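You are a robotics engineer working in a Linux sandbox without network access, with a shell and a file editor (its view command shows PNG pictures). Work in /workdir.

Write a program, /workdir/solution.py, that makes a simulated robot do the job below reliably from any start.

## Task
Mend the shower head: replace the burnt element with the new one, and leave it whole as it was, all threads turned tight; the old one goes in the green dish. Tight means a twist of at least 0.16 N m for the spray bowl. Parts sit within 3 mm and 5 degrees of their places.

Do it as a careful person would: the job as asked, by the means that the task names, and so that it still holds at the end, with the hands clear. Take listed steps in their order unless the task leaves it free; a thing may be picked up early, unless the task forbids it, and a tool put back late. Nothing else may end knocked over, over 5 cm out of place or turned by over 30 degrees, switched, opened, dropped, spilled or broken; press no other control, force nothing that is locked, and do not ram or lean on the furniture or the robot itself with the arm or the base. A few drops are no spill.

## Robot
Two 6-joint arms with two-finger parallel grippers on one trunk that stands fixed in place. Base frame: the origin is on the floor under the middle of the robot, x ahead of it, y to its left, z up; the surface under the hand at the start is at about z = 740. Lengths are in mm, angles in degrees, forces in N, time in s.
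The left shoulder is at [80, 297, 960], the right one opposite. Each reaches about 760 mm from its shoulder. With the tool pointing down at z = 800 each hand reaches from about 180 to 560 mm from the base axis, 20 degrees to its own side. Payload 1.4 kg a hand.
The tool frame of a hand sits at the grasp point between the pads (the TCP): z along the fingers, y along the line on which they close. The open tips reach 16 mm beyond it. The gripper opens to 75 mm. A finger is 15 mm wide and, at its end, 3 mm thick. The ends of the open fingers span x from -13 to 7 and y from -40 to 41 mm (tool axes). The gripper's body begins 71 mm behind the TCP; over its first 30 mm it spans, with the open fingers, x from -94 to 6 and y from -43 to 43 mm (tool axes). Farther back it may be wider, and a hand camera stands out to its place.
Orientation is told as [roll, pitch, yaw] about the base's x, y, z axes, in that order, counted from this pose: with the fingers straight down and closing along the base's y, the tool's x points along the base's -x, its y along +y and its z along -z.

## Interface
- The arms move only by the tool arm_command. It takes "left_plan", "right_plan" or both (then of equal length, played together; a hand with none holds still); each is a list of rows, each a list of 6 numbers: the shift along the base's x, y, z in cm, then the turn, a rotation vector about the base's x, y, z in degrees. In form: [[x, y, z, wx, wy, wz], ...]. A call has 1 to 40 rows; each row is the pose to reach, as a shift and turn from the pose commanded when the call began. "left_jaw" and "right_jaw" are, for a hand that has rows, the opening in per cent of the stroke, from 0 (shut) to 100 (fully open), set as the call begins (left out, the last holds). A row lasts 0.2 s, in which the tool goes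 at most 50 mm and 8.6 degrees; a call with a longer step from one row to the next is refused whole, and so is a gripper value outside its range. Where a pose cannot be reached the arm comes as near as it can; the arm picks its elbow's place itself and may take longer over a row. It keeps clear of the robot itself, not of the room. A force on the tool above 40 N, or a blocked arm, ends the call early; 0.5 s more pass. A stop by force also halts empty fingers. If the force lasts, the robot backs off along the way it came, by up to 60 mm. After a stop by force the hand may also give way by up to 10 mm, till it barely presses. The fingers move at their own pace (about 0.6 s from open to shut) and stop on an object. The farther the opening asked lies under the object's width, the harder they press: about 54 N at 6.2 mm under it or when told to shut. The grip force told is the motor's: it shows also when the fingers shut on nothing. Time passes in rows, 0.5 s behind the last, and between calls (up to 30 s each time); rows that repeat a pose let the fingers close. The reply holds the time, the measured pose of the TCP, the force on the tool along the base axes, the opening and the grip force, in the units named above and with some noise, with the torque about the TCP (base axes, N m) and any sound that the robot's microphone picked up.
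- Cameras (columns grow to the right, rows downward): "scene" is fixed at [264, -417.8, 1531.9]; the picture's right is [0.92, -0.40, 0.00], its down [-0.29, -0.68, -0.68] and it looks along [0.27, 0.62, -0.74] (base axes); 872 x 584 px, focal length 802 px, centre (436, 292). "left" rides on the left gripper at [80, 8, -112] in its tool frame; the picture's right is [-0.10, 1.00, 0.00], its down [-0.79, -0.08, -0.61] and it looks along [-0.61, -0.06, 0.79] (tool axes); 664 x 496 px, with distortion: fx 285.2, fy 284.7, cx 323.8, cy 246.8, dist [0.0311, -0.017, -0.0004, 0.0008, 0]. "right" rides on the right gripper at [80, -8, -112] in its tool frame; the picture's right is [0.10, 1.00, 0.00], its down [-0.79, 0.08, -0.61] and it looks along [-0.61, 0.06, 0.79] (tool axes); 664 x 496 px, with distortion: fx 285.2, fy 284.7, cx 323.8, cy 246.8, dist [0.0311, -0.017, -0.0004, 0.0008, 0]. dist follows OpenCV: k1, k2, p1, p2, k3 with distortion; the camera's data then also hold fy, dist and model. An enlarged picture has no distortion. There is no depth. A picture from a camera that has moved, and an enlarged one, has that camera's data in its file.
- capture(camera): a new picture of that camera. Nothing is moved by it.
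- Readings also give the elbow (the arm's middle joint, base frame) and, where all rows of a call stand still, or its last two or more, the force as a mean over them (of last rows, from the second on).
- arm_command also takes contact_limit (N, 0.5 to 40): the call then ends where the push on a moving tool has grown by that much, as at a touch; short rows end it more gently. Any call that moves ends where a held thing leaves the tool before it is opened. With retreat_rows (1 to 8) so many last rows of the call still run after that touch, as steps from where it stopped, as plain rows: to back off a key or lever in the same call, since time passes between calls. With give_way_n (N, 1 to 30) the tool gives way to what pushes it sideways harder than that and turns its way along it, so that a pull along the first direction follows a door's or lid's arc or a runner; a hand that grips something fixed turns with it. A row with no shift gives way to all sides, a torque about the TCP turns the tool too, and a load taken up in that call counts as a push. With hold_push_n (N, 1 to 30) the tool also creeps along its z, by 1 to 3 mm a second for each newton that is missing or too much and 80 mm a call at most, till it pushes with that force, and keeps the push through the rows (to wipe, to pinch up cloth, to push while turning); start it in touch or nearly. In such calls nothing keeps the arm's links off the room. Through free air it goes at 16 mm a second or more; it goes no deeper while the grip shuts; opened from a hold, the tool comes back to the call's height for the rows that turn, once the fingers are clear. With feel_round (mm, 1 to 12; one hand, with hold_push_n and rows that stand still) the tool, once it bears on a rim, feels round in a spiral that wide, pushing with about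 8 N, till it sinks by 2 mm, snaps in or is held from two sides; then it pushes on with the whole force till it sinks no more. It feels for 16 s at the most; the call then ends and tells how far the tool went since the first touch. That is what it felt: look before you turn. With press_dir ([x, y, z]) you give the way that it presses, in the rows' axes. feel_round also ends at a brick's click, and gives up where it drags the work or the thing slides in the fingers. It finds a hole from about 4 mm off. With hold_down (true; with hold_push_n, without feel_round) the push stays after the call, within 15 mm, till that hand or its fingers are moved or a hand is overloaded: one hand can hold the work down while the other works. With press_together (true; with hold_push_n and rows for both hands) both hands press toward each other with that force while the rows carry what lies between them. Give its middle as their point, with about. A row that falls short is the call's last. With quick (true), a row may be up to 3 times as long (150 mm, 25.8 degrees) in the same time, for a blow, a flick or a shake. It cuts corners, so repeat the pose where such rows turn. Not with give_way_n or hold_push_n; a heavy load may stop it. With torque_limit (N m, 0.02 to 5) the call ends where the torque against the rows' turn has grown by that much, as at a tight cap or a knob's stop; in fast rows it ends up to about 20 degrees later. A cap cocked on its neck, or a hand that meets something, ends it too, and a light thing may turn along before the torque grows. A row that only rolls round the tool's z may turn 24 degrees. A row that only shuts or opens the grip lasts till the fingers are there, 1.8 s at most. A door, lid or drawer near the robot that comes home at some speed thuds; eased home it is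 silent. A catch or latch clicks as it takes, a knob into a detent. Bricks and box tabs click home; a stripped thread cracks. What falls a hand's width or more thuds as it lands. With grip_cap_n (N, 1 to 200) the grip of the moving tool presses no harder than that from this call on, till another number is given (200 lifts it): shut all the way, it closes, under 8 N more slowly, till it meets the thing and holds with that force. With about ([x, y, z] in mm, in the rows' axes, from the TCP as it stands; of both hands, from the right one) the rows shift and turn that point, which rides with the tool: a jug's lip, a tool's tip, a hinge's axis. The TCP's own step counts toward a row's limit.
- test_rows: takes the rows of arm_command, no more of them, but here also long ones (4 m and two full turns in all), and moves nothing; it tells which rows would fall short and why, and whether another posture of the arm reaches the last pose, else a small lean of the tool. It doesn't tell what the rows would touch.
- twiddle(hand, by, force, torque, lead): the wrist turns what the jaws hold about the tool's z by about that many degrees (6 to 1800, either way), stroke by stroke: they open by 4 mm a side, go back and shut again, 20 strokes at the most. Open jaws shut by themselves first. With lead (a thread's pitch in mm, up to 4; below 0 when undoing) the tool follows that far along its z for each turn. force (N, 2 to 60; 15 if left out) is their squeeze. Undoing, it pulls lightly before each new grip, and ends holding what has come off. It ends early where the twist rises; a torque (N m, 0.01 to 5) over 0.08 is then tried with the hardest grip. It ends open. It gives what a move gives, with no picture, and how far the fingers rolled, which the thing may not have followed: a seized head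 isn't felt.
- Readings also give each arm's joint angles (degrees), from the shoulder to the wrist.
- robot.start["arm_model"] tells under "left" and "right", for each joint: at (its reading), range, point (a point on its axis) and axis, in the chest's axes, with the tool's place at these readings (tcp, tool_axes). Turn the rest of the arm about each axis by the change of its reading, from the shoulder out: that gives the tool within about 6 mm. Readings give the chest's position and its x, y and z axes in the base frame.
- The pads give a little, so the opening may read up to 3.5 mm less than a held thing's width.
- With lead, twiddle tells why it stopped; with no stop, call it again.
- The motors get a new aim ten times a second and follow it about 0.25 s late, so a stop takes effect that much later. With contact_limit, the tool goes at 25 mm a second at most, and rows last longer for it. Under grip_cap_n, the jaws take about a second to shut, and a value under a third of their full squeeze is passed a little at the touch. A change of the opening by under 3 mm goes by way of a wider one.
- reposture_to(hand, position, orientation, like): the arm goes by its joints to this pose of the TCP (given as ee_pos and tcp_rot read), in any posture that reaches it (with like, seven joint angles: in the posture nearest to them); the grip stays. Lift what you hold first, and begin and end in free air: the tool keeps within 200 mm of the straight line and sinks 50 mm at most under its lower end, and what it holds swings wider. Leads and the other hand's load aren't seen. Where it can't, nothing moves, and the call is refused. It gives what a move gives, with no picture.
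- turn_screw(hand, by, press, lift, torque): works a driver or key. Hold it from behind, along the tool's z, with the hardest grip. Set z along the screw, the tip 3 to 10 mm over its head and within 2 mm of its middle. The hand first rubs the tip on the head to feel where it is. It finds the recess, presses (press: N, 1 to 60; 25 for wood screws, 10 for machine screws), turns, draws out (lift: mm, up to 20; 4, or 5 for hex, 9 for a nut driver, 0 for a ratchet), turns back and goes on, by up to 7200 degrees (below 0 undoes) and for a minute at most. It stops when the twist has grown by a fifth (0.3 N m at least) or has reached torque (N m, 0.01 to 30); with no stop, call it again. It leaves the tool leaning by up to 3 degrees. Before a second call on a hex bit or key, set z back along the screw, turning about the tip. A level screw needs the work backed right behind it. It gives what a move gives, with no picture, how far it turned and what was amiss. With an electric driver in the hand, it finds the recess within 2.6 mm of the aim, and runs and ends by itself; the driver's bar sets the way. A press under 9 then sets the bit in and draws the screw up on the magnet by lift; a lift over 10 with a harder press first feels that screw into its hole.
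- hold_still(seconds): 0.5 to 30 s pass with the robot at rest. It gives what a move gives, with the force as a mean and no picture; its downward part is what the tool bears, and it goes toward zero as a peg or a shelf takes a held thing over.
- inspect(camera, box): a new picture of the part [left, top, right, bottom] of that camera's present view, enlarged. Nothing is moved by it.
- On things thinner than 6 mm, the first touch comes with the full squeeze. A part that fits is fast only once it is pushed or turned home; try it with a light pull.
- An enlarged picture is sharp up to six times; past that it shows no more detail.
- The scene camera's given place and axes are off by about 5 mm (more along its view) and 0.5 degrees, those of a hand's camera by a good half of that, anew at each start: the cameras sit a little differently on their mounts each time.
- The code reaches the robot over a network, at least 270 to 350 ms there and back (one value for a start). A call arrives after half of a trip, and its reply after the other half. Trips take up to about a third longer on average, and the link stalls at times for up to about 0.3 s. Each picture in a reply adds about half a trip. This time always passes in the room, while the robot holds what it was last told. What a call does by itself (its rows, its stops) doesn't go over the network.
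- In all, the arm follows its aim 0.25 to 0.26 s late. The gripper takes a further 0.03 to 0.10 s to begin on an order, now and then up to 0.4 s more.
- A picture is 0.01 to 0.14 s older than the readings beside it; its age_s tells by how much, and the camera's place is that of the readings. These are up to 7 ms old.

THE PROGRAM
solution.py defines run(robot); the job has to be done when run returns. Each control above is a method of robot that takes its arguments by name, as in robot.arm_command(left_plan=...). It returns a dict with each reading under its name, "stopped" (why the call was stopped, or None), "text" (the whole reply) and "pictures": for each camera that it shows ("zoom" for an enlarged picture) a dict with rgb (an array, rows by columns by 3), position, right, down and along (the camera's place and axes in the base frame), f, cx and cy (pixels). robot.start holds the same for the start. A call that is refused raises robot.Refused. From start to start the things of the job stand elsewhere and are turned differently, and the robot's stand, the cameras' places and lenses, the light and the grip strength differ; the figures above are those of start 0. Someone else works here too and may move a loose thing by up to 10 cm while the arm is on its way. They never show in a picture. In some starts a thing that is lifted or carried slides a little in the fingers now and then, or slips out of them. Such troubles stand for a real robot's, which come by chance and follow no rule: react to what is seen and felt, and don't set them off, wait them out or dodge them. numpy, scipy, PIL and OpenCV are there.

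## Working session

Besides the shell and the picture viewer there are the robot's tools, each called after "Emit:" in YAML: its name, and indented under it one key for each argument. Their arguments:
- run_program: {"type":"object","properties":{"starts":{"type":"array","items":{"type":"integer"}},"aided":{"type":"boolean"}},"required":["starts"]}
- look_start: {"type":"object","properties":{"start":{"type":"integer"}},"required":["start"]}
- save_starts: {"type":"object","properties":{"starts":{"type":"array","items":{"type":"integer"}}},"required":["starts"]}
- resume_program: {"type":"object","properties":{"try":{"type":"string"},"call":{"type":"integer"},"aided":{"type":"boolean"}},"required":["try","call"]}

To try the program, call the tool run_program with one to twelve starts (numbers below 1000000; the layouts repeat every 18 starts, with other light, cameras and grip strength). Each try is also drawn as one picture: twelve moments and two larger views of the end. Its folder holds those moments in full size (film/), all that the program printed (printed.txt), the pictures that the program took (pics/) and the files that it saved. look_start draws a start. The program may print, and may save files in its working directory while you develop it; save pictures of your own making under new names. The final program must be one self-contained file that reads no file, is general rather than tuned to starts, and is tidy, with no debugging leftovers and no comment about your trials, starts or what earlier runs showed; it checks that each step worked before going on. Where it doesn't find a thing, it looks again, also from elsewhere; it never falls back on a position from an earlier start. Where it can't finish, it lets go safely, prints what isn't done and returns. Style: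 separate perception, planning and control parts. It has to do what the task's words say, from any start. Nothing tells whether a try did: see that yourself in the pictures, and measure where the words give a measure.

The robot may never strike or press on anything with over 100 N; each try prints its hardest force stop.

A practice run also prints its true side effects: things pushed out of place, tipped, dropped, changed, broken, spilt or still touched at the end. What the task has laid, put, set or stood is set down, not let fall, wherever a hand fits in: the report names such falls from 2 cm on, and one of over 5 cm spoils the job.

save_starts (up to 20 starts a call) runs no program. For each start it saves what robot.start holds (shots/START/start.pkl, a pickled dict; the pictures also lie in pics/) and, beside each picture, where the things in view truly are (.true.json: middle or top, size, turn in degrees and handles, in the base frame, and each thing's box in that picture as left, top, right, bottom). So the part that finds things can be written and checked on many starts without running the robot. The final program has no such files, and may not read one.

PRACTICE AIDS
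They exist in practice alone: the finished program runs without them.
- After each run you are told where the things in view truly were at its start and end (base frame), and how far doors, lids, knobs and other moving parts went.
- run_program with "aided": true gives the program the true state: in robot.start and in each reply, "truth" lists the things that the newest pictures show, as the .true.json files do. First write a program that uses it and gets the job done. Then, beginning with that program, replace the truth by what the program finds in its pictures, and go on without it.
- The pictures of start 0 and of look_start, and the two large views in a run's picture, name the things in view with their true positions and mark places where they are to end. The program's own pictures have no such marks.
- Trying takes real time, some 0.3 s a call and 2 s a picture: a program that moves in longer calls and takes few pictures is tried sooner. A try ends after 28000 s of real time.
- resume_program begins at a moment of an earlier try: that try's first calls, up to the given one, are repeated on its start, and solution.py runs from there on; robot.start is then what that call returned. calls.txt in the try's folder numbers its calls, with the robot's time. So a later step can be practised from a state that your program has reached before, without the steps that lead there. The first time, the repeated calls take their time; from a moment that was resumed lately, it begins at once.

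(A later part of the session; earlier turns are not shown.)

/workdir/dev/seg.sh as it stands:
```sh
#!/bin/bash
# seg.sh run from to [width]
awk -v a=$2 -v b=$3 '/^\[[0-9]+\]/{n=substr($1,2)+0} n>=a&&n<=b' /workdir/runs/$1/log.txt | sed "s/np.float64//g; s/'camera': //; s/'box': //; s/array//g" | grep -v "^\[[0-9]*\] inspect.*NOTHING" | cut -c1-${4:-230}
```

```bash
cd /workdir; dev/seg.sh 034_start37 135 256 200 | grep -v "inspect\|fit \|TRUE \[('new" | sed 's/ Tz=.*g=[0-9.]*//'
```

```text
[135] t=360.6 arm_ right 4 [ 0.  0. 45.  0.  0.  0.]  -> p=[488.1, 108.0, 824.6] r=[53.9, -1.2, -34.9] F=[3.6, 2.0, -2.4] 
[136] t=367.7 arm_ right 31 [-323.1 -608.   135.4  -39.4   37.6  -26.1] {'right_jaw': 100.0} -> p=[166.1, -500.7, 955.7] r=[-0.1, -5.7, -60.5] F=[0.9, -2.7, 0.5] 
    into_dish ('left', (10.6), 24, ([ 14.3, -12.7,   6.5]))
[137] t=372.5 arm_ left 19 [  -1.1 -264.7  -18.7  -13.8  -19.1  -13.2]  -> p=[520.9, -120.9, 845.8] r=[-0.9, -53.7, -42.9] F=[-3.3, 3.4, -0.5] 
[138] capture {'left'}
      dish [ 544.2 -148.1  756. ] 0.77
      TRUE [('green dish', [525.0, -125.0, 763.0], -90.0, 0)]
    see_dish (True, ([ 544.2, -148.1,  756. ]), None)
    into_dish ('left', (9.4), 27, ([  9.4, -19.5,   7.3]))
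[139] t=375.6 arm_ left 6 [ 20.4 -25.9  -1.4 -12.4  10.4  12.7]  -> p=[544.7, -150.4, 849.7] r=[-26.8, -50.9, -10.0] F=[-5.3, 4.4, 0.7] 
[140] capture {'left'}
      dish [ 588.2 -168.1  756. ] 0.73
      TRUE [('green dish', [525.0, -125.0, 763.0], -90.0, 0)]
    see_dish (True, ([ 588.2, -168.1,  756. ]), None)
    into_dish ('left', (5.6), 35, ([ 19.9, -10.2,   9.2]))
[141] t=380.8 arm_ left 17 [ 42.1 -13.3  -3.8  31.  -38.5 -52.4]  -> p=[587.8, -164.7, 848.0] r=[41.9, -39.9, -115.5] F=[-5.6, 5.8, 0.8] 
[142] capture {'left'}
      dish [ 524.2 -174.1  756. ] 0.57
      TRUE [('green dish', [525.0, -125.0, 763.0], -90.0, 0)]
    see_dish (True, ([ 524.2, -174.1,  756. ]), None)
    into_dish ('left', (10.6), 24, ([ 13.6, -13.5,   6.5]))
[143] t=385.5 arm_ left 13 [-62.2  -9.3   0.6 -19.3  25.1  38. ]  -> p=[520.5, -169.8, 835.3] r=[0.5, -53.5, -46.7] F=[3.5, -4.2, -1.4] 
[144] capture {'left'}
      dish [ 574.2 -166.1  756. ] 0.78
      TRUE [('green dish', [525.0, -125.0, 763.0], -90.0, 0)]
    see_dish (True, ([ 574.2, -166.1,  756. ]), None)
Trouble: the hand doesn't get over the dish
    into_dish ('left', (7.9), 35, ([ 19.8, -10.5,   9.2]))
[145] t=390.2 arm_ left 13 [ 52.3   8.3  10.2  18.7 -26.5 -39.2]  -> p=[575.5, -163.3, 856.9] r=[42.0, -39.8, -116.9] F=[0.2, -0.3, 0.7] 
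[146] capture {'left'}
      dish [ 526.2 -176.1  756. ] 0.66
      TRUE [('green dish', [525.0, -125.0, 763.0], -90.0, 0)]
    see_dish (True, ([ 526.2, -176.1,  756. ]), None)
    into_dish ('left', (10.3), 24, ([ 13.6, -13.5,   6.5]))
[147] t=394.8 arm_ left 12 [-48.6 -12.3  -7.9 -18.1  26.5  39. ]  -> p=[524.2, -172.4, 837.6] r=[1.0, -53.0, -47.5] F=[5.4, -4.3, -2.3] 
[148] capture {'left'}
      dish [ 582.2 -176.1  756. ] 0.78
      TRUE [('green dish', [525.0, -125.0, 763.0], -90.0, 0)]
    see_dish (True, ([ 582.2, -176.1,  756. ]), None)
    into_dish ('left', (5.2), 35, ([ 19.8, -10.5,   9.2]))
[149] t=399.8 arm_ left 14 [ 56.3   1.    7.4  18.1 -26.5 -39.1]  -> p=[585.2, -176.0, 858.2] r=[43.2, -40.0, -117.9] F=[-5.1, 3.8, 0.1] 
[150] capture {'left'}
      dish [ 524.2 -170.1  756. ] 0.51
      TRUE [('green dish', [525.0, -125.0, 763.0], -90.0, 0)]
    see_dish (True, ([ 524.2, -170.1,  756. ]), None)
    into_dish ('left', (10.5), 24, ([ 13.6, -13.5,   6.5]))
[151] t=404.6 arm_ left 13 [-59.9   6.8 -10.7 -17.8  27.   39.2]  -> p=[519.6, -164.1, 834.9] r=[0.7, -52.5, -47.3] F=[5.6, -4.2, -1.6] 
[152] capture {'left'}
      dish [ 558.2 -158.1  756. ] 0.78
      TRUE [('green dish', [525.0, -125.0, 763.0], -90.0, 0)]
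    see_dish (True, ([ 558.2, -158.1,  756. ]), None)
Trouble: the hand doesn't get over the dish
    into_dish ('left', (8.7), 27, ([  9.4, -19.4,   7.3]))
[153] t=408.0 arm_ left 7 [ 36.6   7.1  10.  -12.4  10.6  15.8]  -> p=[558.6, -161.8, 852.5] r=[-25.5, -50.6, -10.7] F=[1.5, -1.2, -0.2] 
[154] capture {'left'}
      dish [ 586.2 -166.1  756. ] 0.61
      TRUE [('green dish', [525.0, -125.0, 763.0], -90.0, 0)]
    see_dish (True, ([ 586.2, -166.1,  756. ]), None)
    into_dish ('left', (6.4), 35, ([ 19.9, -10.2,   9.2]))
[155] t=413.6 arm_ left 17 [ 27.   -0.6  -5.3  31.1 -38.6 -52.8]  -> p=[588.5, -162.6, 850.8] r=[42.4, -39.4, -116.1] F=[-6.3, 5.9, -0.7] 
[156] capture {'left'}
      dish [ 524.2 -176.1  756. ] 0.55
      TRUE [('green dish', [525.0, -125.0, 763.0], -90.0, 0)]
    see_dish (True, ([ 524.2, -176.1,  756. ]), None)
    into_dish ('left', (10.5), 24, ([ 13.6, -13.5,   6.5]))
[157] t=418.1 arm_ left 12 [-64.2 -12.3  -3.8 -18.5  26.6  37.7]  -> p=[520.3, -171.6, 835.4] r=[0.3, -52.5, -47.5] F=[4.5, -4.5, -1.4] 
[158] capture {'left'}
      dish [ 574.2 -168.1  756. ] 0.78
      TRUE [('green dish', [525.0, -125.0, 763.0], -90.0, 0)]
    see_dish (True, ([ 574.2, -168.1,  756. ]), None)
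    into_dish ('left', (7.9), 35, ([ 19.8, -10.5,   9.2]))
[159] t=422.9 arm_ left 13 [ 52.5   8.   10.   17.6 -27.1 -38.7]  -> p=[574.8, -164.1, 854.1] r=[41.2, -39.4, -116.5] F=[-0.2, 1.2, -0.1] 
[160] capture {'left'}
      dish [ 526.2 -176.1  756. ] 0.66
      TRUE [('green dish', [525.0, -125.0, 763.0], -90.0, 0)]
    see_dish (True, ([ 526.2, -176.1,  756. ]), None)
Trouble: the hand doesn't get over the dish
    into_dish ('left', (10.3), 24, ([ 13.6, -13.5,   6.5]))
[161] t=427.3 arm_ left 12 [-48.3 -10.5  -6.8 -18.4  26.   39.1]  -> p=[523.2, -173.3, 839.8] r=[1.6, -53.2, -47.9] F=[5.2, -6.1, -1.4] 
[162] capture {'left'}
      dish [ 588.2 -182.1  756. ] 0.77
      TRUE [('green dish', [525.0, -125.0, 763.0], -90.0, 0)]
    see_dish (True, ([ 588.2, -182.1,  756. ]), None)
    into_dish ('left', (-7.9), 35, ([ 12.4, -18.6,   9.1]))
[163] t=431.2 arm_ left 9 [-42.6  78.2 -17.4  15.7  17.3   3.1]  -> p=[483.0, -96.9, 830.6] r=[-0.2, -31.0, -43.2] F=[-0.1, 0.9, 1.2] 
[165] t=434.0 arm_ left 5 [ -2.8   0.6 -22.8  -0.3  -0.1  -0.1]  -> p=[479.0, -95.7, 812.3] r=[-0.2, -31.0, -43.4] F=[-0.7, 0.5, 12.5] 
[166] t=438.5 arm_ left 18 [0. 0. 0. 0. 0. 0.] {'hold_push_n': 2.0, 'press_dir': [0, 0, -1]} -> p=[481.7, -98.1, 813.3] r=[-0.3, -31.8, -43.2] F=[0.2, -0.2, 7.1] 
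[167] t=440.9 arm_ left 2 [0. 0. 0. 0. 0. 0.] {'left_jaw': 73.33333333333333} -> p=[481.8, -98.5, 814.4] r=[-0.3, -31.9, -43.3] F=[0.4, 0.3, 0.9] 
[168] t=442.3 arm_ left 3 [ 0.  0. 30.  0.  0.  0.]  -> p=[482.1, -98.2, 836.5] r=[-0.3, -31.6, -43.1] F=[1.9, -1.8, -1.7] 
Trouble: the burnt element isn't where it was
[170] t=445.2 arm_ left 4 [ 0.  0. 45.  0.  0.  0.]  -> p=[483.5, -98.3, 881.3] r=[-0.3, -31.7, -43.1] F=[5.2, -4.3, 0.4] 
[171] t=451.9 arm_ left 29 [-318.5  598.3   78.7   -4.2   30.3  101.1] {'left_jaw': 100.0} -> p=[165.1, 501.1, 961.9] r=[0.0, -5.3, 60.7] F=[1.3, 2.8, 1.7] 
[172] capture {'scene'}
      dish [ 526.2 -122.1  756. ] 0.87
      TRUE []
    see_dish (True, ([ 526.2, -122.1,  756. ]), None)
      filled True 0.224
      TRUE [('burnt element', [508.0, -98.0, 772.0], -92.0, 90)]
[174] t=454.8 hold left   {'seconds': 0.5} -> p=[165.0, 500.8, 961.9] r=[0.0, -5.2, 60.7] F=[0.9, 1.6, 0.8] 
=== checkpoint discard_burnt at call 174
##### insert_new t=454.8 undone=900
    best_grasp ('left', 'new element', (Grasp(yaw=(-43.31236077207395), lean=(54.0), hold=None), (9.962655419815025)))
[175] t=461.0 arm_ left 26 [ 305.9 -524.6 -122.2    8.4  -55.1  -96.9] {'left_jaw': 100.0} -> p=[465.3, -20.6, 839.5] r=[0.1, -52.9, -43.2] F=[-3.0, 2.1, 0.5] 
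[177] t=465.2 arm_ left 8 [  1.7  -3.4 -18.6  -2.   -1.2  -0.2] {'left_jaw': 73.33333333333333} -> p=[469.0, -25.0, 821.5] r=[-0.2, -55.3, -43.4] F=[-3.3, 0.9, 0.6] 
[179] t=468.6 arm_ left 8 [ -1.4   1.5 -22.6  -0.5   0.2   0.3]  -> p=[466.9, -24.5, 797.7] r=[-0.3, -55.6, -43.5] F=[-2.1, 2.0, 2.0] 
      pins yaw=8.0 share=0.70 n=463
[182] t=472.5 arm_ left 2 [0. 0. 0. 0. 0. 0.] {'grip_cap_n': 45.0, 'left_jaw': 0.0} -> p=[468.9, -25.2, 798.6] r=[-0.6, -55.8, -43.2] F=[-0.9, 0.1, 1.7] 
    take ('new element', 900, None)
[183] t=476.6 arm_ left 16 [ 54.  171.1  72.7   0.    0.   -8.6]  -> p=[523.7, 144.3, 869.1] r=[-1.5, -55.8, -49.8] F=[2.5, -0.8, -2.0] 
    see_in_housing ('new element', ([ 2. , -2.2, 68.3]), ([2.3, 0.5]), 1.1, None)
[186] t=481.4 arm_ left 8 [-3.8  1.9 -8.5  0.5 -2.4  0. ]  -> p=[516.1, 146.1, 862.9] r=[1.0, -56.8, -52.6] F=[0.0, -0.5, 1.9] 
    see_in_housing ('new element', ([-3.8,  0.1, 63.4]), ([0.6, 0.3]), 0.5, None)
[189] t=486.2 arm_ left 8 [ 3.9 -0.1 -3.3  0.   0.   0. ]  -> p=[519.1, 147.0, 858.1] r=[0.6, -56.5, -52.1] F=[-3.0, 0.4, 0.4] 
    see_in_housing ('new element', ([-1. ,  0.5, 58.3]), ([0.7, 0.5]), 0.6, None)
      pins yaw=0.1 share=0.80 n=517
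      holes yaw=3.4 from -0.6
    see_in_housing ('new element', ([-0.5,  0.7, 58.5]), ([0.7, 0.5]), -3.4, None)
[196] t=494.9 arm_ left 8 [ -0.3  -1.3 -15.5   0.5  -0.6   3.4]  -> p=[520.3, 145.4, 843.5] r=[3.7, -56.7, -52.4] F=[-0.6, 0.5, 0.4] 
    see_in_housing ('new element', ([ 2.2,  1.6, 44.2]), ([-1. , -0.3]), -1.1, None)
[199] t=499.8 arm_ left 8 [-2.1 -1.7 -1.2  0.   0.   0. ]  -> p=[517.7, 143.5, 842.9] r=[3.6, -56.6, -52.4] F=[-1.7, 0.1, 0.9] 
    see_in_housing ('new element', ([ 0. ,  0.4, 43.6]), ([-0.9, -0.5]), -1.1, None)
[202] t=504.8 arm_ left 10 [0. 0. 0. 0. 0. 0.] {'hold_push_n': 4.0, 'press_dir': [0, 0, -1]} -> p=[519.7, 141.6, 835.1] r=[3.6, -57.5, -52.4] F=[-2.2, 1.1, 4.0] 
[203] t=507.8 arm_ left 10 [0. 0. 0. 0. 0. 0.] {'hold_push_n': 7.0, 'press_dir': [0, 0, -1]} -> p=[520.1, 141.1, 832.4] r=[3.6, -57.7, -52.6] F=[-3.3, 3.2, 6.9] 
[204] t=509.9 arm_ left 6 [ 0.  0. 28.  0.  0.  0.]  -> p=[519.5, 141.5, 853.3] r=[4.7, -57.3, -53.3] F=[0.7, -0.4, -2.7] 
    see_in_housing ('new element', ([-3. , -0.9, 53. ]), ([ 1.1, -4.1]), -1.0, None)
    see_in_housing ('new element', ([-2.8, -1. , 53.5]), ([ 1., -4.]), -1.0, None)
[209] t=516.7 arm_ left 8 [  1.6   4.  -10.9  -3.9  -1.3   1. ]  -> p=[521.1, 147.9, 843.5] r=[1.5, -60.3, -48.7] F=[-1.1, -0.3, 1.2] 
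    see_in_housing ('new element', ([ 0.3,  2.2, 44.2]), ([ 0.7, -0.6]), 0.8, None)
[212] t=521.2 arm_ left 8 [-0.2 -2.2 -1.2  0.   0.   0. ]  -> p=[521.0, 145.7, 842.4] r=[1.3, -60.4, -48.6] F=[-1.2, 0.8, 2.3] 
    see_in_housing ('new element', ([ 0.5,  1.7, 43.5]), ([ 0.9, -0.9]), 0.7, None)
[215] t=526.0 arm_ left 8 [-0.3 -1.7 -0.4  0.   0.   0. ]  -> p=[519.3, 144.2, 842.7] r=[1.0, -60.4, -48.5] F=[-1.7, 0.6, 1.8] 
    see_in_housing ('new element', ([-1.3,  0. , 43.9]), ([ 0.8, -0.5]), 0.6, None)
[218] t=531.1 arm_ left 10 [0. 0. 0. 0. 0. 0.] {'hold_push_n': 4.0, 'press_dir': [0, 0, -1]} -> p=[521.9, 142.3, 836.3] r=[1.0, -61.5, -48.8] F=[-1.8, 3.9, 3.7] 
[219] t=534.0 arm_ left 10 [0. 0. 0. 0. 0. 0.] {'hold_push_n': 7.0, 'press_dir': [0, 0, -1]} -> p=[522.5, 141.5, 835.0] r=[1.1, -61.9, -49.1] F=[-5.2, 3.7, 7.3] 
[220] t=536.0 arm_ left 6 [ 0.  0. 28.  0.  0.  0.]  -> p=[520.9, 143.1, 856.0] r=[0.7, -61.1, -48.3] F=[-0.6, -0.5, -2.0] 
    see_in_housing ('new element', ([-3.5,  0.2, 56. ]), ([ 3.8, -3.7]), 0.6, None)
    see_in_housing ('new element', ([-3.3,  0.2, 56.4]), ([ 3.7, -3.7]), 0.6, None)
[225] t=542.9 arm_ left 8 [  0.4   2.6 -13.9  -3.5  -3.8  -0.6]  -> p=[520.4, 147.2, 841.0] r=[2.1, -65.2, -49.8] F=[-3.8, -0.4, 1.9] 
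    see_in_housing ('new element', ([-0.8,  0.7, 43.3]), ([ 1.1, -1. ]), 0.3, None)
[228] t=548.0 arm_ left 10 [0. 0. 0. 0. 0. 0.] {'hold_push_n': 4.0, 'press_dir': [0, 0, -1]} -> p=[521.2, 144.3, 835.0] r=[1.2, -66.5, -49.9] F=[-1.6, 2.1, 5.1] 
[229] t=550.9 arm_ left 10 [0. 0. 0. 0. 0. 0.] {'hold_push_n': 7.0, 'press_dir': [0, 0, -1]} -> p=[521.9, 143.4, 833.8] r=[1.3, -67.1, -50.2] F=[-6.2, 3.8, 7.8] 
[230] t=553.0 arm_ left 6 [ 0.  0. 28.  0.  0.  0.]  -> p=[521.5, 145.9, 853.3] r=[1.1, -66.2, -49.1] F=[-0.5, 0.0, -3.2] 
    see_in_housing ('new element', ([-1.2,  2.7, 54.1]), ([ 2.8, -2.4]), 0.1, None)
Trouble: the new element doesn't click in
[233] t=556.6 arm_ left 3 [-0.8 -1.1 18.5 -1.4 -1.4 -0.1]  -> p=[520.4, 146.2, 868.8] r=[2.5, -66.9, -50.3] F=[2.3, -0.2, -1.5] 
    see_in_housing ('new element', ([-1.4,  2.8, 69.7]), ([ 2. , -2.2]), 0.2, None)
[236] t=560.9 arm_ left 7 [ 0.  -1.2 -9.9 -2.1 -2.1  0. ]  -> p=[520.3, 144.8, 863.9] r=[4.4, -70.2, -52.3] F=[-0.5, 0.0, 1.7] 
    see_in_housing ('new element', ([ 2.9, -0.3, 66.1]), ([-0.4, -0.2]), -0.0, None)
[239] t=565.4 arm_ left 7 [-2.9  0.1 -6.1  0.   0.   0. ]  -> p=[516.9, 144.5, 857.1] r=[4.0, -70.1, -52.0] F=[-2.4, 0.3, 1.8] 
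    see_in_housing ('new element', ([-2.9, -1.3, 59.8]), ([-0.4,  0.4]), -0.1, None)
      pins yaw=4.4 share=0.81 n=1133
      holes yaw=1.9 from 3.4
    see_in_housing ('new element', ([-2.6, -0.8, 59.7]), ([-0.5,  0.3]), 2.5, None)
[246] t=574.0 arm_ left 7 [  2.7   0.9 -16.7   0.    0.    0. ]  -> p=[519.6, 145.9, 840.5] r=[3.8, -70.1, -51.6] F=[-1.8, 0.8, 1.7] 
    see_in_housing ('new element', ([-0.3, -0.1, 42.9]), ([-0.3,  0.1]), 2.6, None)
[249] t=579.2 arm_ left 10 [0. 0. 0. 0. 0. 0.] {'hold_push_n': 4.0, 'press_dir': [0, 0, -1]} -> p=[520.8, 143.6, 834.2] r=[3.9, -71.3, -52.4] F=[-7.0, 3.6, 5.1] 
[250] t=582.2 arm_ left 10 [0. 0. 0. 0. 0. 0.] {'hold_push_n': 7.0, 'press_dir': [0, 0, -1]} -> p=[521.7, 142.5, 832.9] r=[4.9, -72.2, -53.7] F=[-8.2, 5.2, 10.4] 
[251] t=584.3 arm_ left 6 [ 0.  0. 28.  0.  0.  0.]  -> p=[521.1, 144.2, 853.3] r=[3.4, -71.1, -51.4] F=[2.2, -0.3, -2.3] 
Trouble: the housing can't be made out
[254] t=588.3 arm_ left 4 [ 1.2 -1.1 26.8 -2.8 -1.8 -2.5]  -> p=[521.5, 145.6, 878.4] r=[2.8, -73.3, -52.7] F=[-1.6, -0.8, 1.6] 
Trouble: the housing can't be made out
```

```bash
cd /workdir; ls; wc -l src/*.py; cat build.py; cat dev/full.py; ls runs | tail -20
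```

```text
build.py
dev
kin.py
mont.py
pics
runs
shots
solution.py
src
start0
  105 src/a_geometry.py
   82 src/b_models.py
   59 src/b_parts.py
  207 src/c_view.py
  210 src/d_find.py
  155 src/e_plan.py
  206 src/f_control.py
  342 src/g_bench.py
  527 src/h_job.py
 1893 total
"""build.py [driver.py [state file]] : concatenates the sources into solution.py"""
import sys,glob
s=''.join(open(f).read() for f in sorted(glob.glob('/workdir/src/*.py')))
if len(sys.argv)>1:
    s+=open('/workdir/dev/trace.py').read()
    if len(sys.argv)>2: s+='STATE='+open(sys.argv[2]).read()+'\n'
    s+=open(sys.argv[1]).read()
open('/workdir/solution.py','w').write(s); compile(s,'solution.py','exec')
_att=Job.attempt
def _attempt(self,step):
    print(f'##### {step.__name__} t={self.rig.robot.t} undone={self.undone:.0f}')
    r=_att(self,step)
    if r and step.__name__ not in('withdraw','free_hands') and CHECK: checkpoint(self,step.__name__)
    return r
Job.attempt=_attempt
def _wrap(cls,name,show=None):
    f=getattr(cls,name)
    def g(self,*a,**k):
        r=f(self,*a,**k)
        if show: print('   ',name,show(self,r,*a,**k))
        return r
    g.__name__=name; setattr(cls,name,g)
_wrap(Job,'see_in_housing',lambda s,r,h,p,*a,**k:(p.name,r.p,r.axis[:2]*57.3,round(r.yaw,1),tr(p.name,'housing')))
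_wrap(Job,'bowl_height',lambda s,r,*a:(round(r,1),round(s.undone),tr('bowl','housing')))
_wrap(Job,'best_grasp',lambda s,r,h,p,*a,**k:(h.side,p.name,r))
_wrap(Job,'hunt',lambda s,r,p:(p.name,p.middle,p.place.axis*57.3,tr(p.name)))
_wrap(Job,'see_dish',lambda s,r,c:(r,s.dish and s.dish.p,tr('green dish')))
_wrap(Job,'take',lambda s,r,h,p:(p.name,round(s.undone),tr(p.name)))
_wrap(Job,'put_down',lambda s,r,h,p:(p.p,tr('')))
_fr=fit_resting
def fit_resting(view,shape,colour,spot):
    f=_fr(view,shape,colour,spot)
    print(f"      resting {_name(shape)} at {spot} p={f.pose.p} tilt={f.pose.axis*57.3} share={f.share:.2f} n={f.count:.0f}")
    if DRAW: _draw(view,shape,f.pose,(),'resting')
    return f
_fd=find_dish
def find_dish(*a):
    f=_fd(*a); print('      dish',f.pose and f.pose.p,round(float(f.share),2)); return f
_df=dish_filled
def dish_filled(view,dish):
    span = np.arange(-46, 47, 2.0)
    tone = view.sample(view.tone, view.project(dish.at([[x, y, 16] for x in span for y in span])))
    r=_df(view,dish); print('      filled',r,round(float(np.mean((tone[:, 0] > tone[:, 1] - 0.03) & (tone[:, 1] < 4.9))),3)); tr('burnt','green'); return r
_wrap(Job,'into_dish',lambda s,r,h,g:(h.side,round(r[0],1),round((r[1]@g).tilt),(r[1]@g).p-s.dish.p))
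CHECK=True
def run(robot):
    if 'STATE' in globals():
        j=restore(robot,STATE); names=['prepare','remove_bowl','remove_chamber','discard_burnt','insert_new','refit_chamber','refit_bowl']
        for n in names[names.index(STATE['tag'])+1:]:
            if not j.attempt(getattr(j,n)): print('GAVE UP'); break
        j.attempt(j.withdraw)
    else: Job(Tracer(robot)).work()
031_start23
032_start20
032_start27
032_start30
032_start32
032_start34
032_start41
033_start34
034_start37
034_start39
034_start40
034_start42
034_start43
034_start44
034_start46
034_start47
034_start49
034_start51
034_start53
034_start59
```

```bash
cd /workdir; cat src/a_geometry.py src/b_models.py src/b_parts.py
```

```text
"""Mends the shower head: opens it, swaps the burnt element for the new one and closes it again.

The left hand does the work, guided by its own camera, while the right camera watches the thread.
For pulling the burnt element, one hand holds the housing down.
Parts: geometry, models, perception, planning, control, the job. Units are mm, degrees and N.
"""
import copy
import itertools
import re
from collections import namedtuple

import cv2
import numpy as np
from scipy.spatial import cKDTree
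from scipy.spatial.transform import Rotation

# ======================================================================================
# Geometry
# ======================================================================================

X, Y, Z = np.eye(3)
FINGERS_DOWN = np.diag([-1.0, 1.0, -1.0])


def unit(v):
    v = np.asarray(v, float)
    return v / np.maximum(np.linalg.norm(v, axis=-1, keepdims=True), 1e-12)


def turn(vector):
    """Rotation matrix of a rotation vector given in degrees."""
    return Rotation.from_rotvec(np.radians(vector)).as_matrix()


def turn_vector(matrix):
    return np.degrees(Rotation.from_matrix(matrix).as_rotvec())


def swing(a, b):
    """The smallest rotation that takes direction a to direction b."""
    return Rotation.align_vectors([unit(b)], [unit(a)])[0].as_matrix()


def angle_between(a, b):
    return float(np.degrees(np.arccos(np.clip(unit(a) @ unit(b), -1, 1))))


def heading(v):
    return float(np.degrees(np.arctan2(v[1], v[0])))


def wrap(angle, period=360.0):
    return (angle + period / 2) % period - period / 2


def flat(v):
    return np.asarray(v, float) * [1, 1, 0]


def attitude(yaw, lean=0.0, roll=0.0):
    """Tool axes: fingers lean from straight down towards the heading `yaw`, then roll."""
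    return turn(Z * yaw) @ turn(-Y * lean) @ FINGERS_DOWN @ turn(Z * roll)


class Pose:
    """A rigid placement: axes R (columns) and origin p."""

    def __init__(self, p=(0, 0, 0), R=None):
        self.p = np.array(p, float)
        self.R = np.eye(3) if R is None else np.array(R, float)

    def __matmul__(self, other):
        return Pose(self.at(other.p), self.R @ other.R)

    def inverse(self):
        return Pose(-self.p @ self.R, self.R.T)

    def at(self, points):
        return np.asarray(points, float) @ self.R.T + self.p

    def local(self, points):
        return (np.asarray(points, float) - self.p) @ self.R

    def shifted(self, d):
        return Pose(self.p + d, self.R)

    def turned(self, rotation, about=None):
        about = self.p if about is None else np.asarray(about, float)
        return Pose(about + rotation @ (self.p - about), rotation @ self.R)

    @property
    def axis(self):
        return self.R[:, 2]

    @property
    def yaw(self):
        return heading(self.R[:, 0])

    @property
    def tilt(self):
        return angle_between(self.axis, Z)

    @property
    def lying(self):
        return self.tilt > 50


# ======================================================================================
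# Models: the shapes of the parts and of the hand
# ======================================================================================

ANY, INWARD, OUTWARD, ABOVE, BELOW = (0, 0), (-1, 0), (1, 0), (0, 1), (0, -1)


def ring(r, h, lighter=ANY):
    """A circular edge; `lighter` is the side on which it looks lighter."""
    return r, h, lighter


def wall(r0, h0, r1, h1, lighter=ANY):
    """A round wall, of which the two sides of the outline show."""
    return r0, h0, r1, h1, lighter


class Shape:
    """A round part, in its own frame: origin at the middle of its foot, z along its axis.

    profile: its cut as (radius, height) corners, which hides what lies behind it.
    lines: straight edges, as (one end, other end, direction of the lighter side).
    """

    def __init__(self, profile=(), rings=(), walls=(), lines=()):
        self.profile = np.array(profile, float).reshape(-1, 2)
        self.rings, self.walls = list(rings), list(walls)
        self.lines = np.array(lines, float).reshape(-1, 3, 3)
        self.radius, self.height = self.profile.max(0) if len(self.profile) else (0.0, 0.0)

    def topped(self, other, height):
        """This part with another one on it."""
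        return Shape([*self.profile, *(other.profile + [0, height])],
                     self.rings + [ring(r, h + height, lighter) for r, h, lighter in other.rings],
                     self.walls + [wall(r0, h0 + height, r1, h1 + height, lighter)
                                   for r0, h0, r1, h1, lighter in other.walls])

    def edges(self, eye, step):
        """Point, tangent and lighter side along all edges, as seen from `eye` (part's frame)."""
        found = []
        for r, h, (out, up) in self.rings:
            a = np.linspace(0, 2 * np.pi, max(20, int(2 * np.pi * r / step)), endpoint=False)
            radial = np.stack([np.cos(a), np.sin(a), 0 * a], 1)
            found.append((r * radial + h * Z, np.cross(Z, radial), out * radial + up * Z))
        lines = list(self.lines)
        for r0, h0, r1, h1, (out, _) in self.walls:
            cosine = (r0 + (r1 - r0) * (eye[2] - h0) / (h1 - h0)) / max(np.hypot(*eye[:2]), 1e-6)
            if abs(cosine) < 0.98:
                for side in (-1, 1):
                    a = np.arctan2(eye[1], eye[0]) + side * np.arccos(cosine)
                    radial = np.array([np.cos(a), np.sin(a), 0])
                    lines.append((r0 * radial + h0 * Z, r1 * radial + h1 * Z, out * radial))
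        for a, b, lighter in lines:
            n = max(3, int(np.linalg.norm(b - a) / step))
            points = a + np.outer((np.arange(n) + 0.5) / n, b - a)
            found.append((points, np.tile(unit(b - a), (n, 1)), np.tile(lighter, (n, 1))))
        return [np.concatenate(column) for column in zip(*found)]

    def hides(self, eye, points, grow=0.0):
        """Which points this part hides from `eye` (both in the part's frame)."""
        ray = points - eye
        end = 1 - 2.0 / np.linalg.norm(ray, axis=1)
        hidden = np.zeros(len(points), bool)
        profile = self.profile + [grow - 0.15, 0]
        with np.errstate(divide="ignore", invalid="ignore"):
            for (r0, h0), (r1, h1) in zip(profile[:-1], profile[1:]):
                if h0 == h1:
                    t = (h0 - eye[2]) / ray[:, 2]
                    r = np.linalg.norm(eye[:2] + t[:, None] * ray[:, :2], axis=1)
                    hidden |= (t > 0) & (t < end) & (r >= min(r0, r1) - grow) & (r <= max(r0, r1))
                    continue
                slope = (r1 - r0) / (h1 - h0)
                r_eye, r_ray = r0 + slope * (eye[2] - h0), slope * ray[:, 2]
                a = ray[:, 0] ** 2 + ray[:, 1] ** 2 - r_ray ** 2
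                b = ray[:, :2] @ eye[:2] - r_eye * r_ray
                root = np.sqrt(b * b - a * (eye[:2] @ eye[:2] - r_eye ** 2))
                for t in ((-b - root) / a, (-b + root) / a):
                    h = eye[2] + t * ray[:, 2]
                    hidden |= (t > 0) & (t < end) & (h >= min(h0, h1) - grow) & (h <= max(h0, h1) + grow)
        return hidden


BOARD_TOP = 752.0
WORK_AREA = np.array([[230.0, -480.0], [730.0, 680.0]])
BOARD_SPAN = np.array([[-110.0, -360.0], [230.0, 360.0]])   # from the housing; x along its handle

CRADLE = [(30, 51, 14), (30, -51, 14), (-59, 0, 14), (92, 0, 32)]   # its blocks: x, y and radius

RIM, FLOOR, SOCKET_TOP = 45.0, 30.0, 39.0                   # heights in the housing
PIN_OFFSET, PIN_LENGTH, HOLE_RADIUS = 9.0, 8.0, 2.5
ELEMENT_SEAT = SOCKET_TOP - PIN_LENGTH
THREAD_PITCH, THREAD_LENGTH = 3.0, 7.5
FINGERTIP = 16.0                                            # beyond the tool's origin
FACE, BOWL_SEAT = 55.2, 36.0                                # the bowl's face; its foot when tight

HOUSING = Shape(
    [(0, 0), (52, 0), (52, RIM), (46.8, RIM), (46.8, FLOOR), (23.4, FLOOR), (23.4, SOCKET_TOP), (0, SOCKET_TOP)],
    rings=[ring(52, RIM, INWARD), ring(46.8, RIM, OUTWARD), ring(52, 30.2, ABOVE), ring(53.1, 26.8, (1, -1)),
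           ring(23.4, SOCKET_TOP), ring(23.4, FLOOR, OUTWARD)],
    walls=[wall(52, 30.2, 52, RIM, INWARD), wall(23.4, FLOOR, 23.4, SOCKET_TOP, OUTWARD)])
HOUSING_SIDE = Shape(HOUSING.profile, HOUSING.rings + [ring(52, 0, ABOVE)],
                     HOUSING.walls + [wall(52, 2, 52, 26, INWARD)])

CHAMBER = Shape([(0, 0), (27, 0), (27, 56), (0, 56)],
                rings=[ring(27, 0), ring(24.5, 0, OUTWARD), ring(27, 56), ring(7, 56, OUTWARD)],
                walls=[wall(27, 0, 27, 56)])

ELEMENT = Shape([(0, 8), (16, 8), (16, 13), (14, 13), (14, 38), (16, 38), (16, 49), (0, 49)],
                rings=[ring(16, 8), ring(16, 13), ring(16, 38), ring(15.9, 49)],
                walls=[wall(16, 8, 16, 13), wall(14, 15, 14, 37), wall(16, 38, 16, 48.5)])

BOWL = Shape([(0, 0), (56, 0), (56, 13), (47.2, 51), (47.2, FACE), (16.2, FACE), (16.2, 72), (0, 72)],
             rings=[ring(56, 0), ring(47.2, FACE), ring(44, FACE, OUTWARD), ring(16.2, FACE, OUTWARD),
                    ring(16.3, 72)],
             walls=[wall(56, 0, 56, 13, INWARD), wall(56, 13, 47, 51, INWARD), wall(16.4, FACE, 16.4, 72, OUTWARD)])
NOZZLES = np.array([turn(Z * 360 * k / n) @ [r, 0, FACE]
                    for r, n in ((23, 24), (29, 30), (35, 36), (40, 42)) for k in range(n)])
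NOZZLE_PERIOD = 60.0


def finger_outline(width):
    """The edges of both fingers against what lies behind them, in the tool frame."""
    lines = []
    for side in (-1, 1):
        def at(x, thickness, z):
            return x, side * (width / 2 + thickness), z
        lines += [(at(6, 0.4, 14.9), at(6, 1.8, 14.9), Z),
                  (at(6, 3.4, 13), at(6, 6.8, -6), side * Y),
                  (at(6, 8.8, -14), at(6, 18.85, -38), side * Y),
                  (at(-11.8, 0.2, 8), at(-38.3, 1.8, -22), -side * Y)]
    return Shape(lines=lines)


def hand_hulls(width):
    """Convex hulls (tool frame) of what the hand's own camera sees of the hand."""
    tip = [(7, -1, 16), (7, 3.5, 16), (-7, -1, 17), (7, 8.5, -10), (-29, -1, -10), (7, -1, -10)]
    root = [(7, 8.5, -10), (-29, -1, -10), (7, -1, -10), (7, 27, -50), (7, 27, -70), (7, -1, -70), (-80, -1, -52)]
    hulls = [(np.array(part) + [0, width / 2, 0]) * [1, side, 1] for part in (tip, root) for side in (-1, 1)]
    return hulls + [np.array(list(itertools.product((-94, 7), (-60, 60), (-60, -100))), float)]
```

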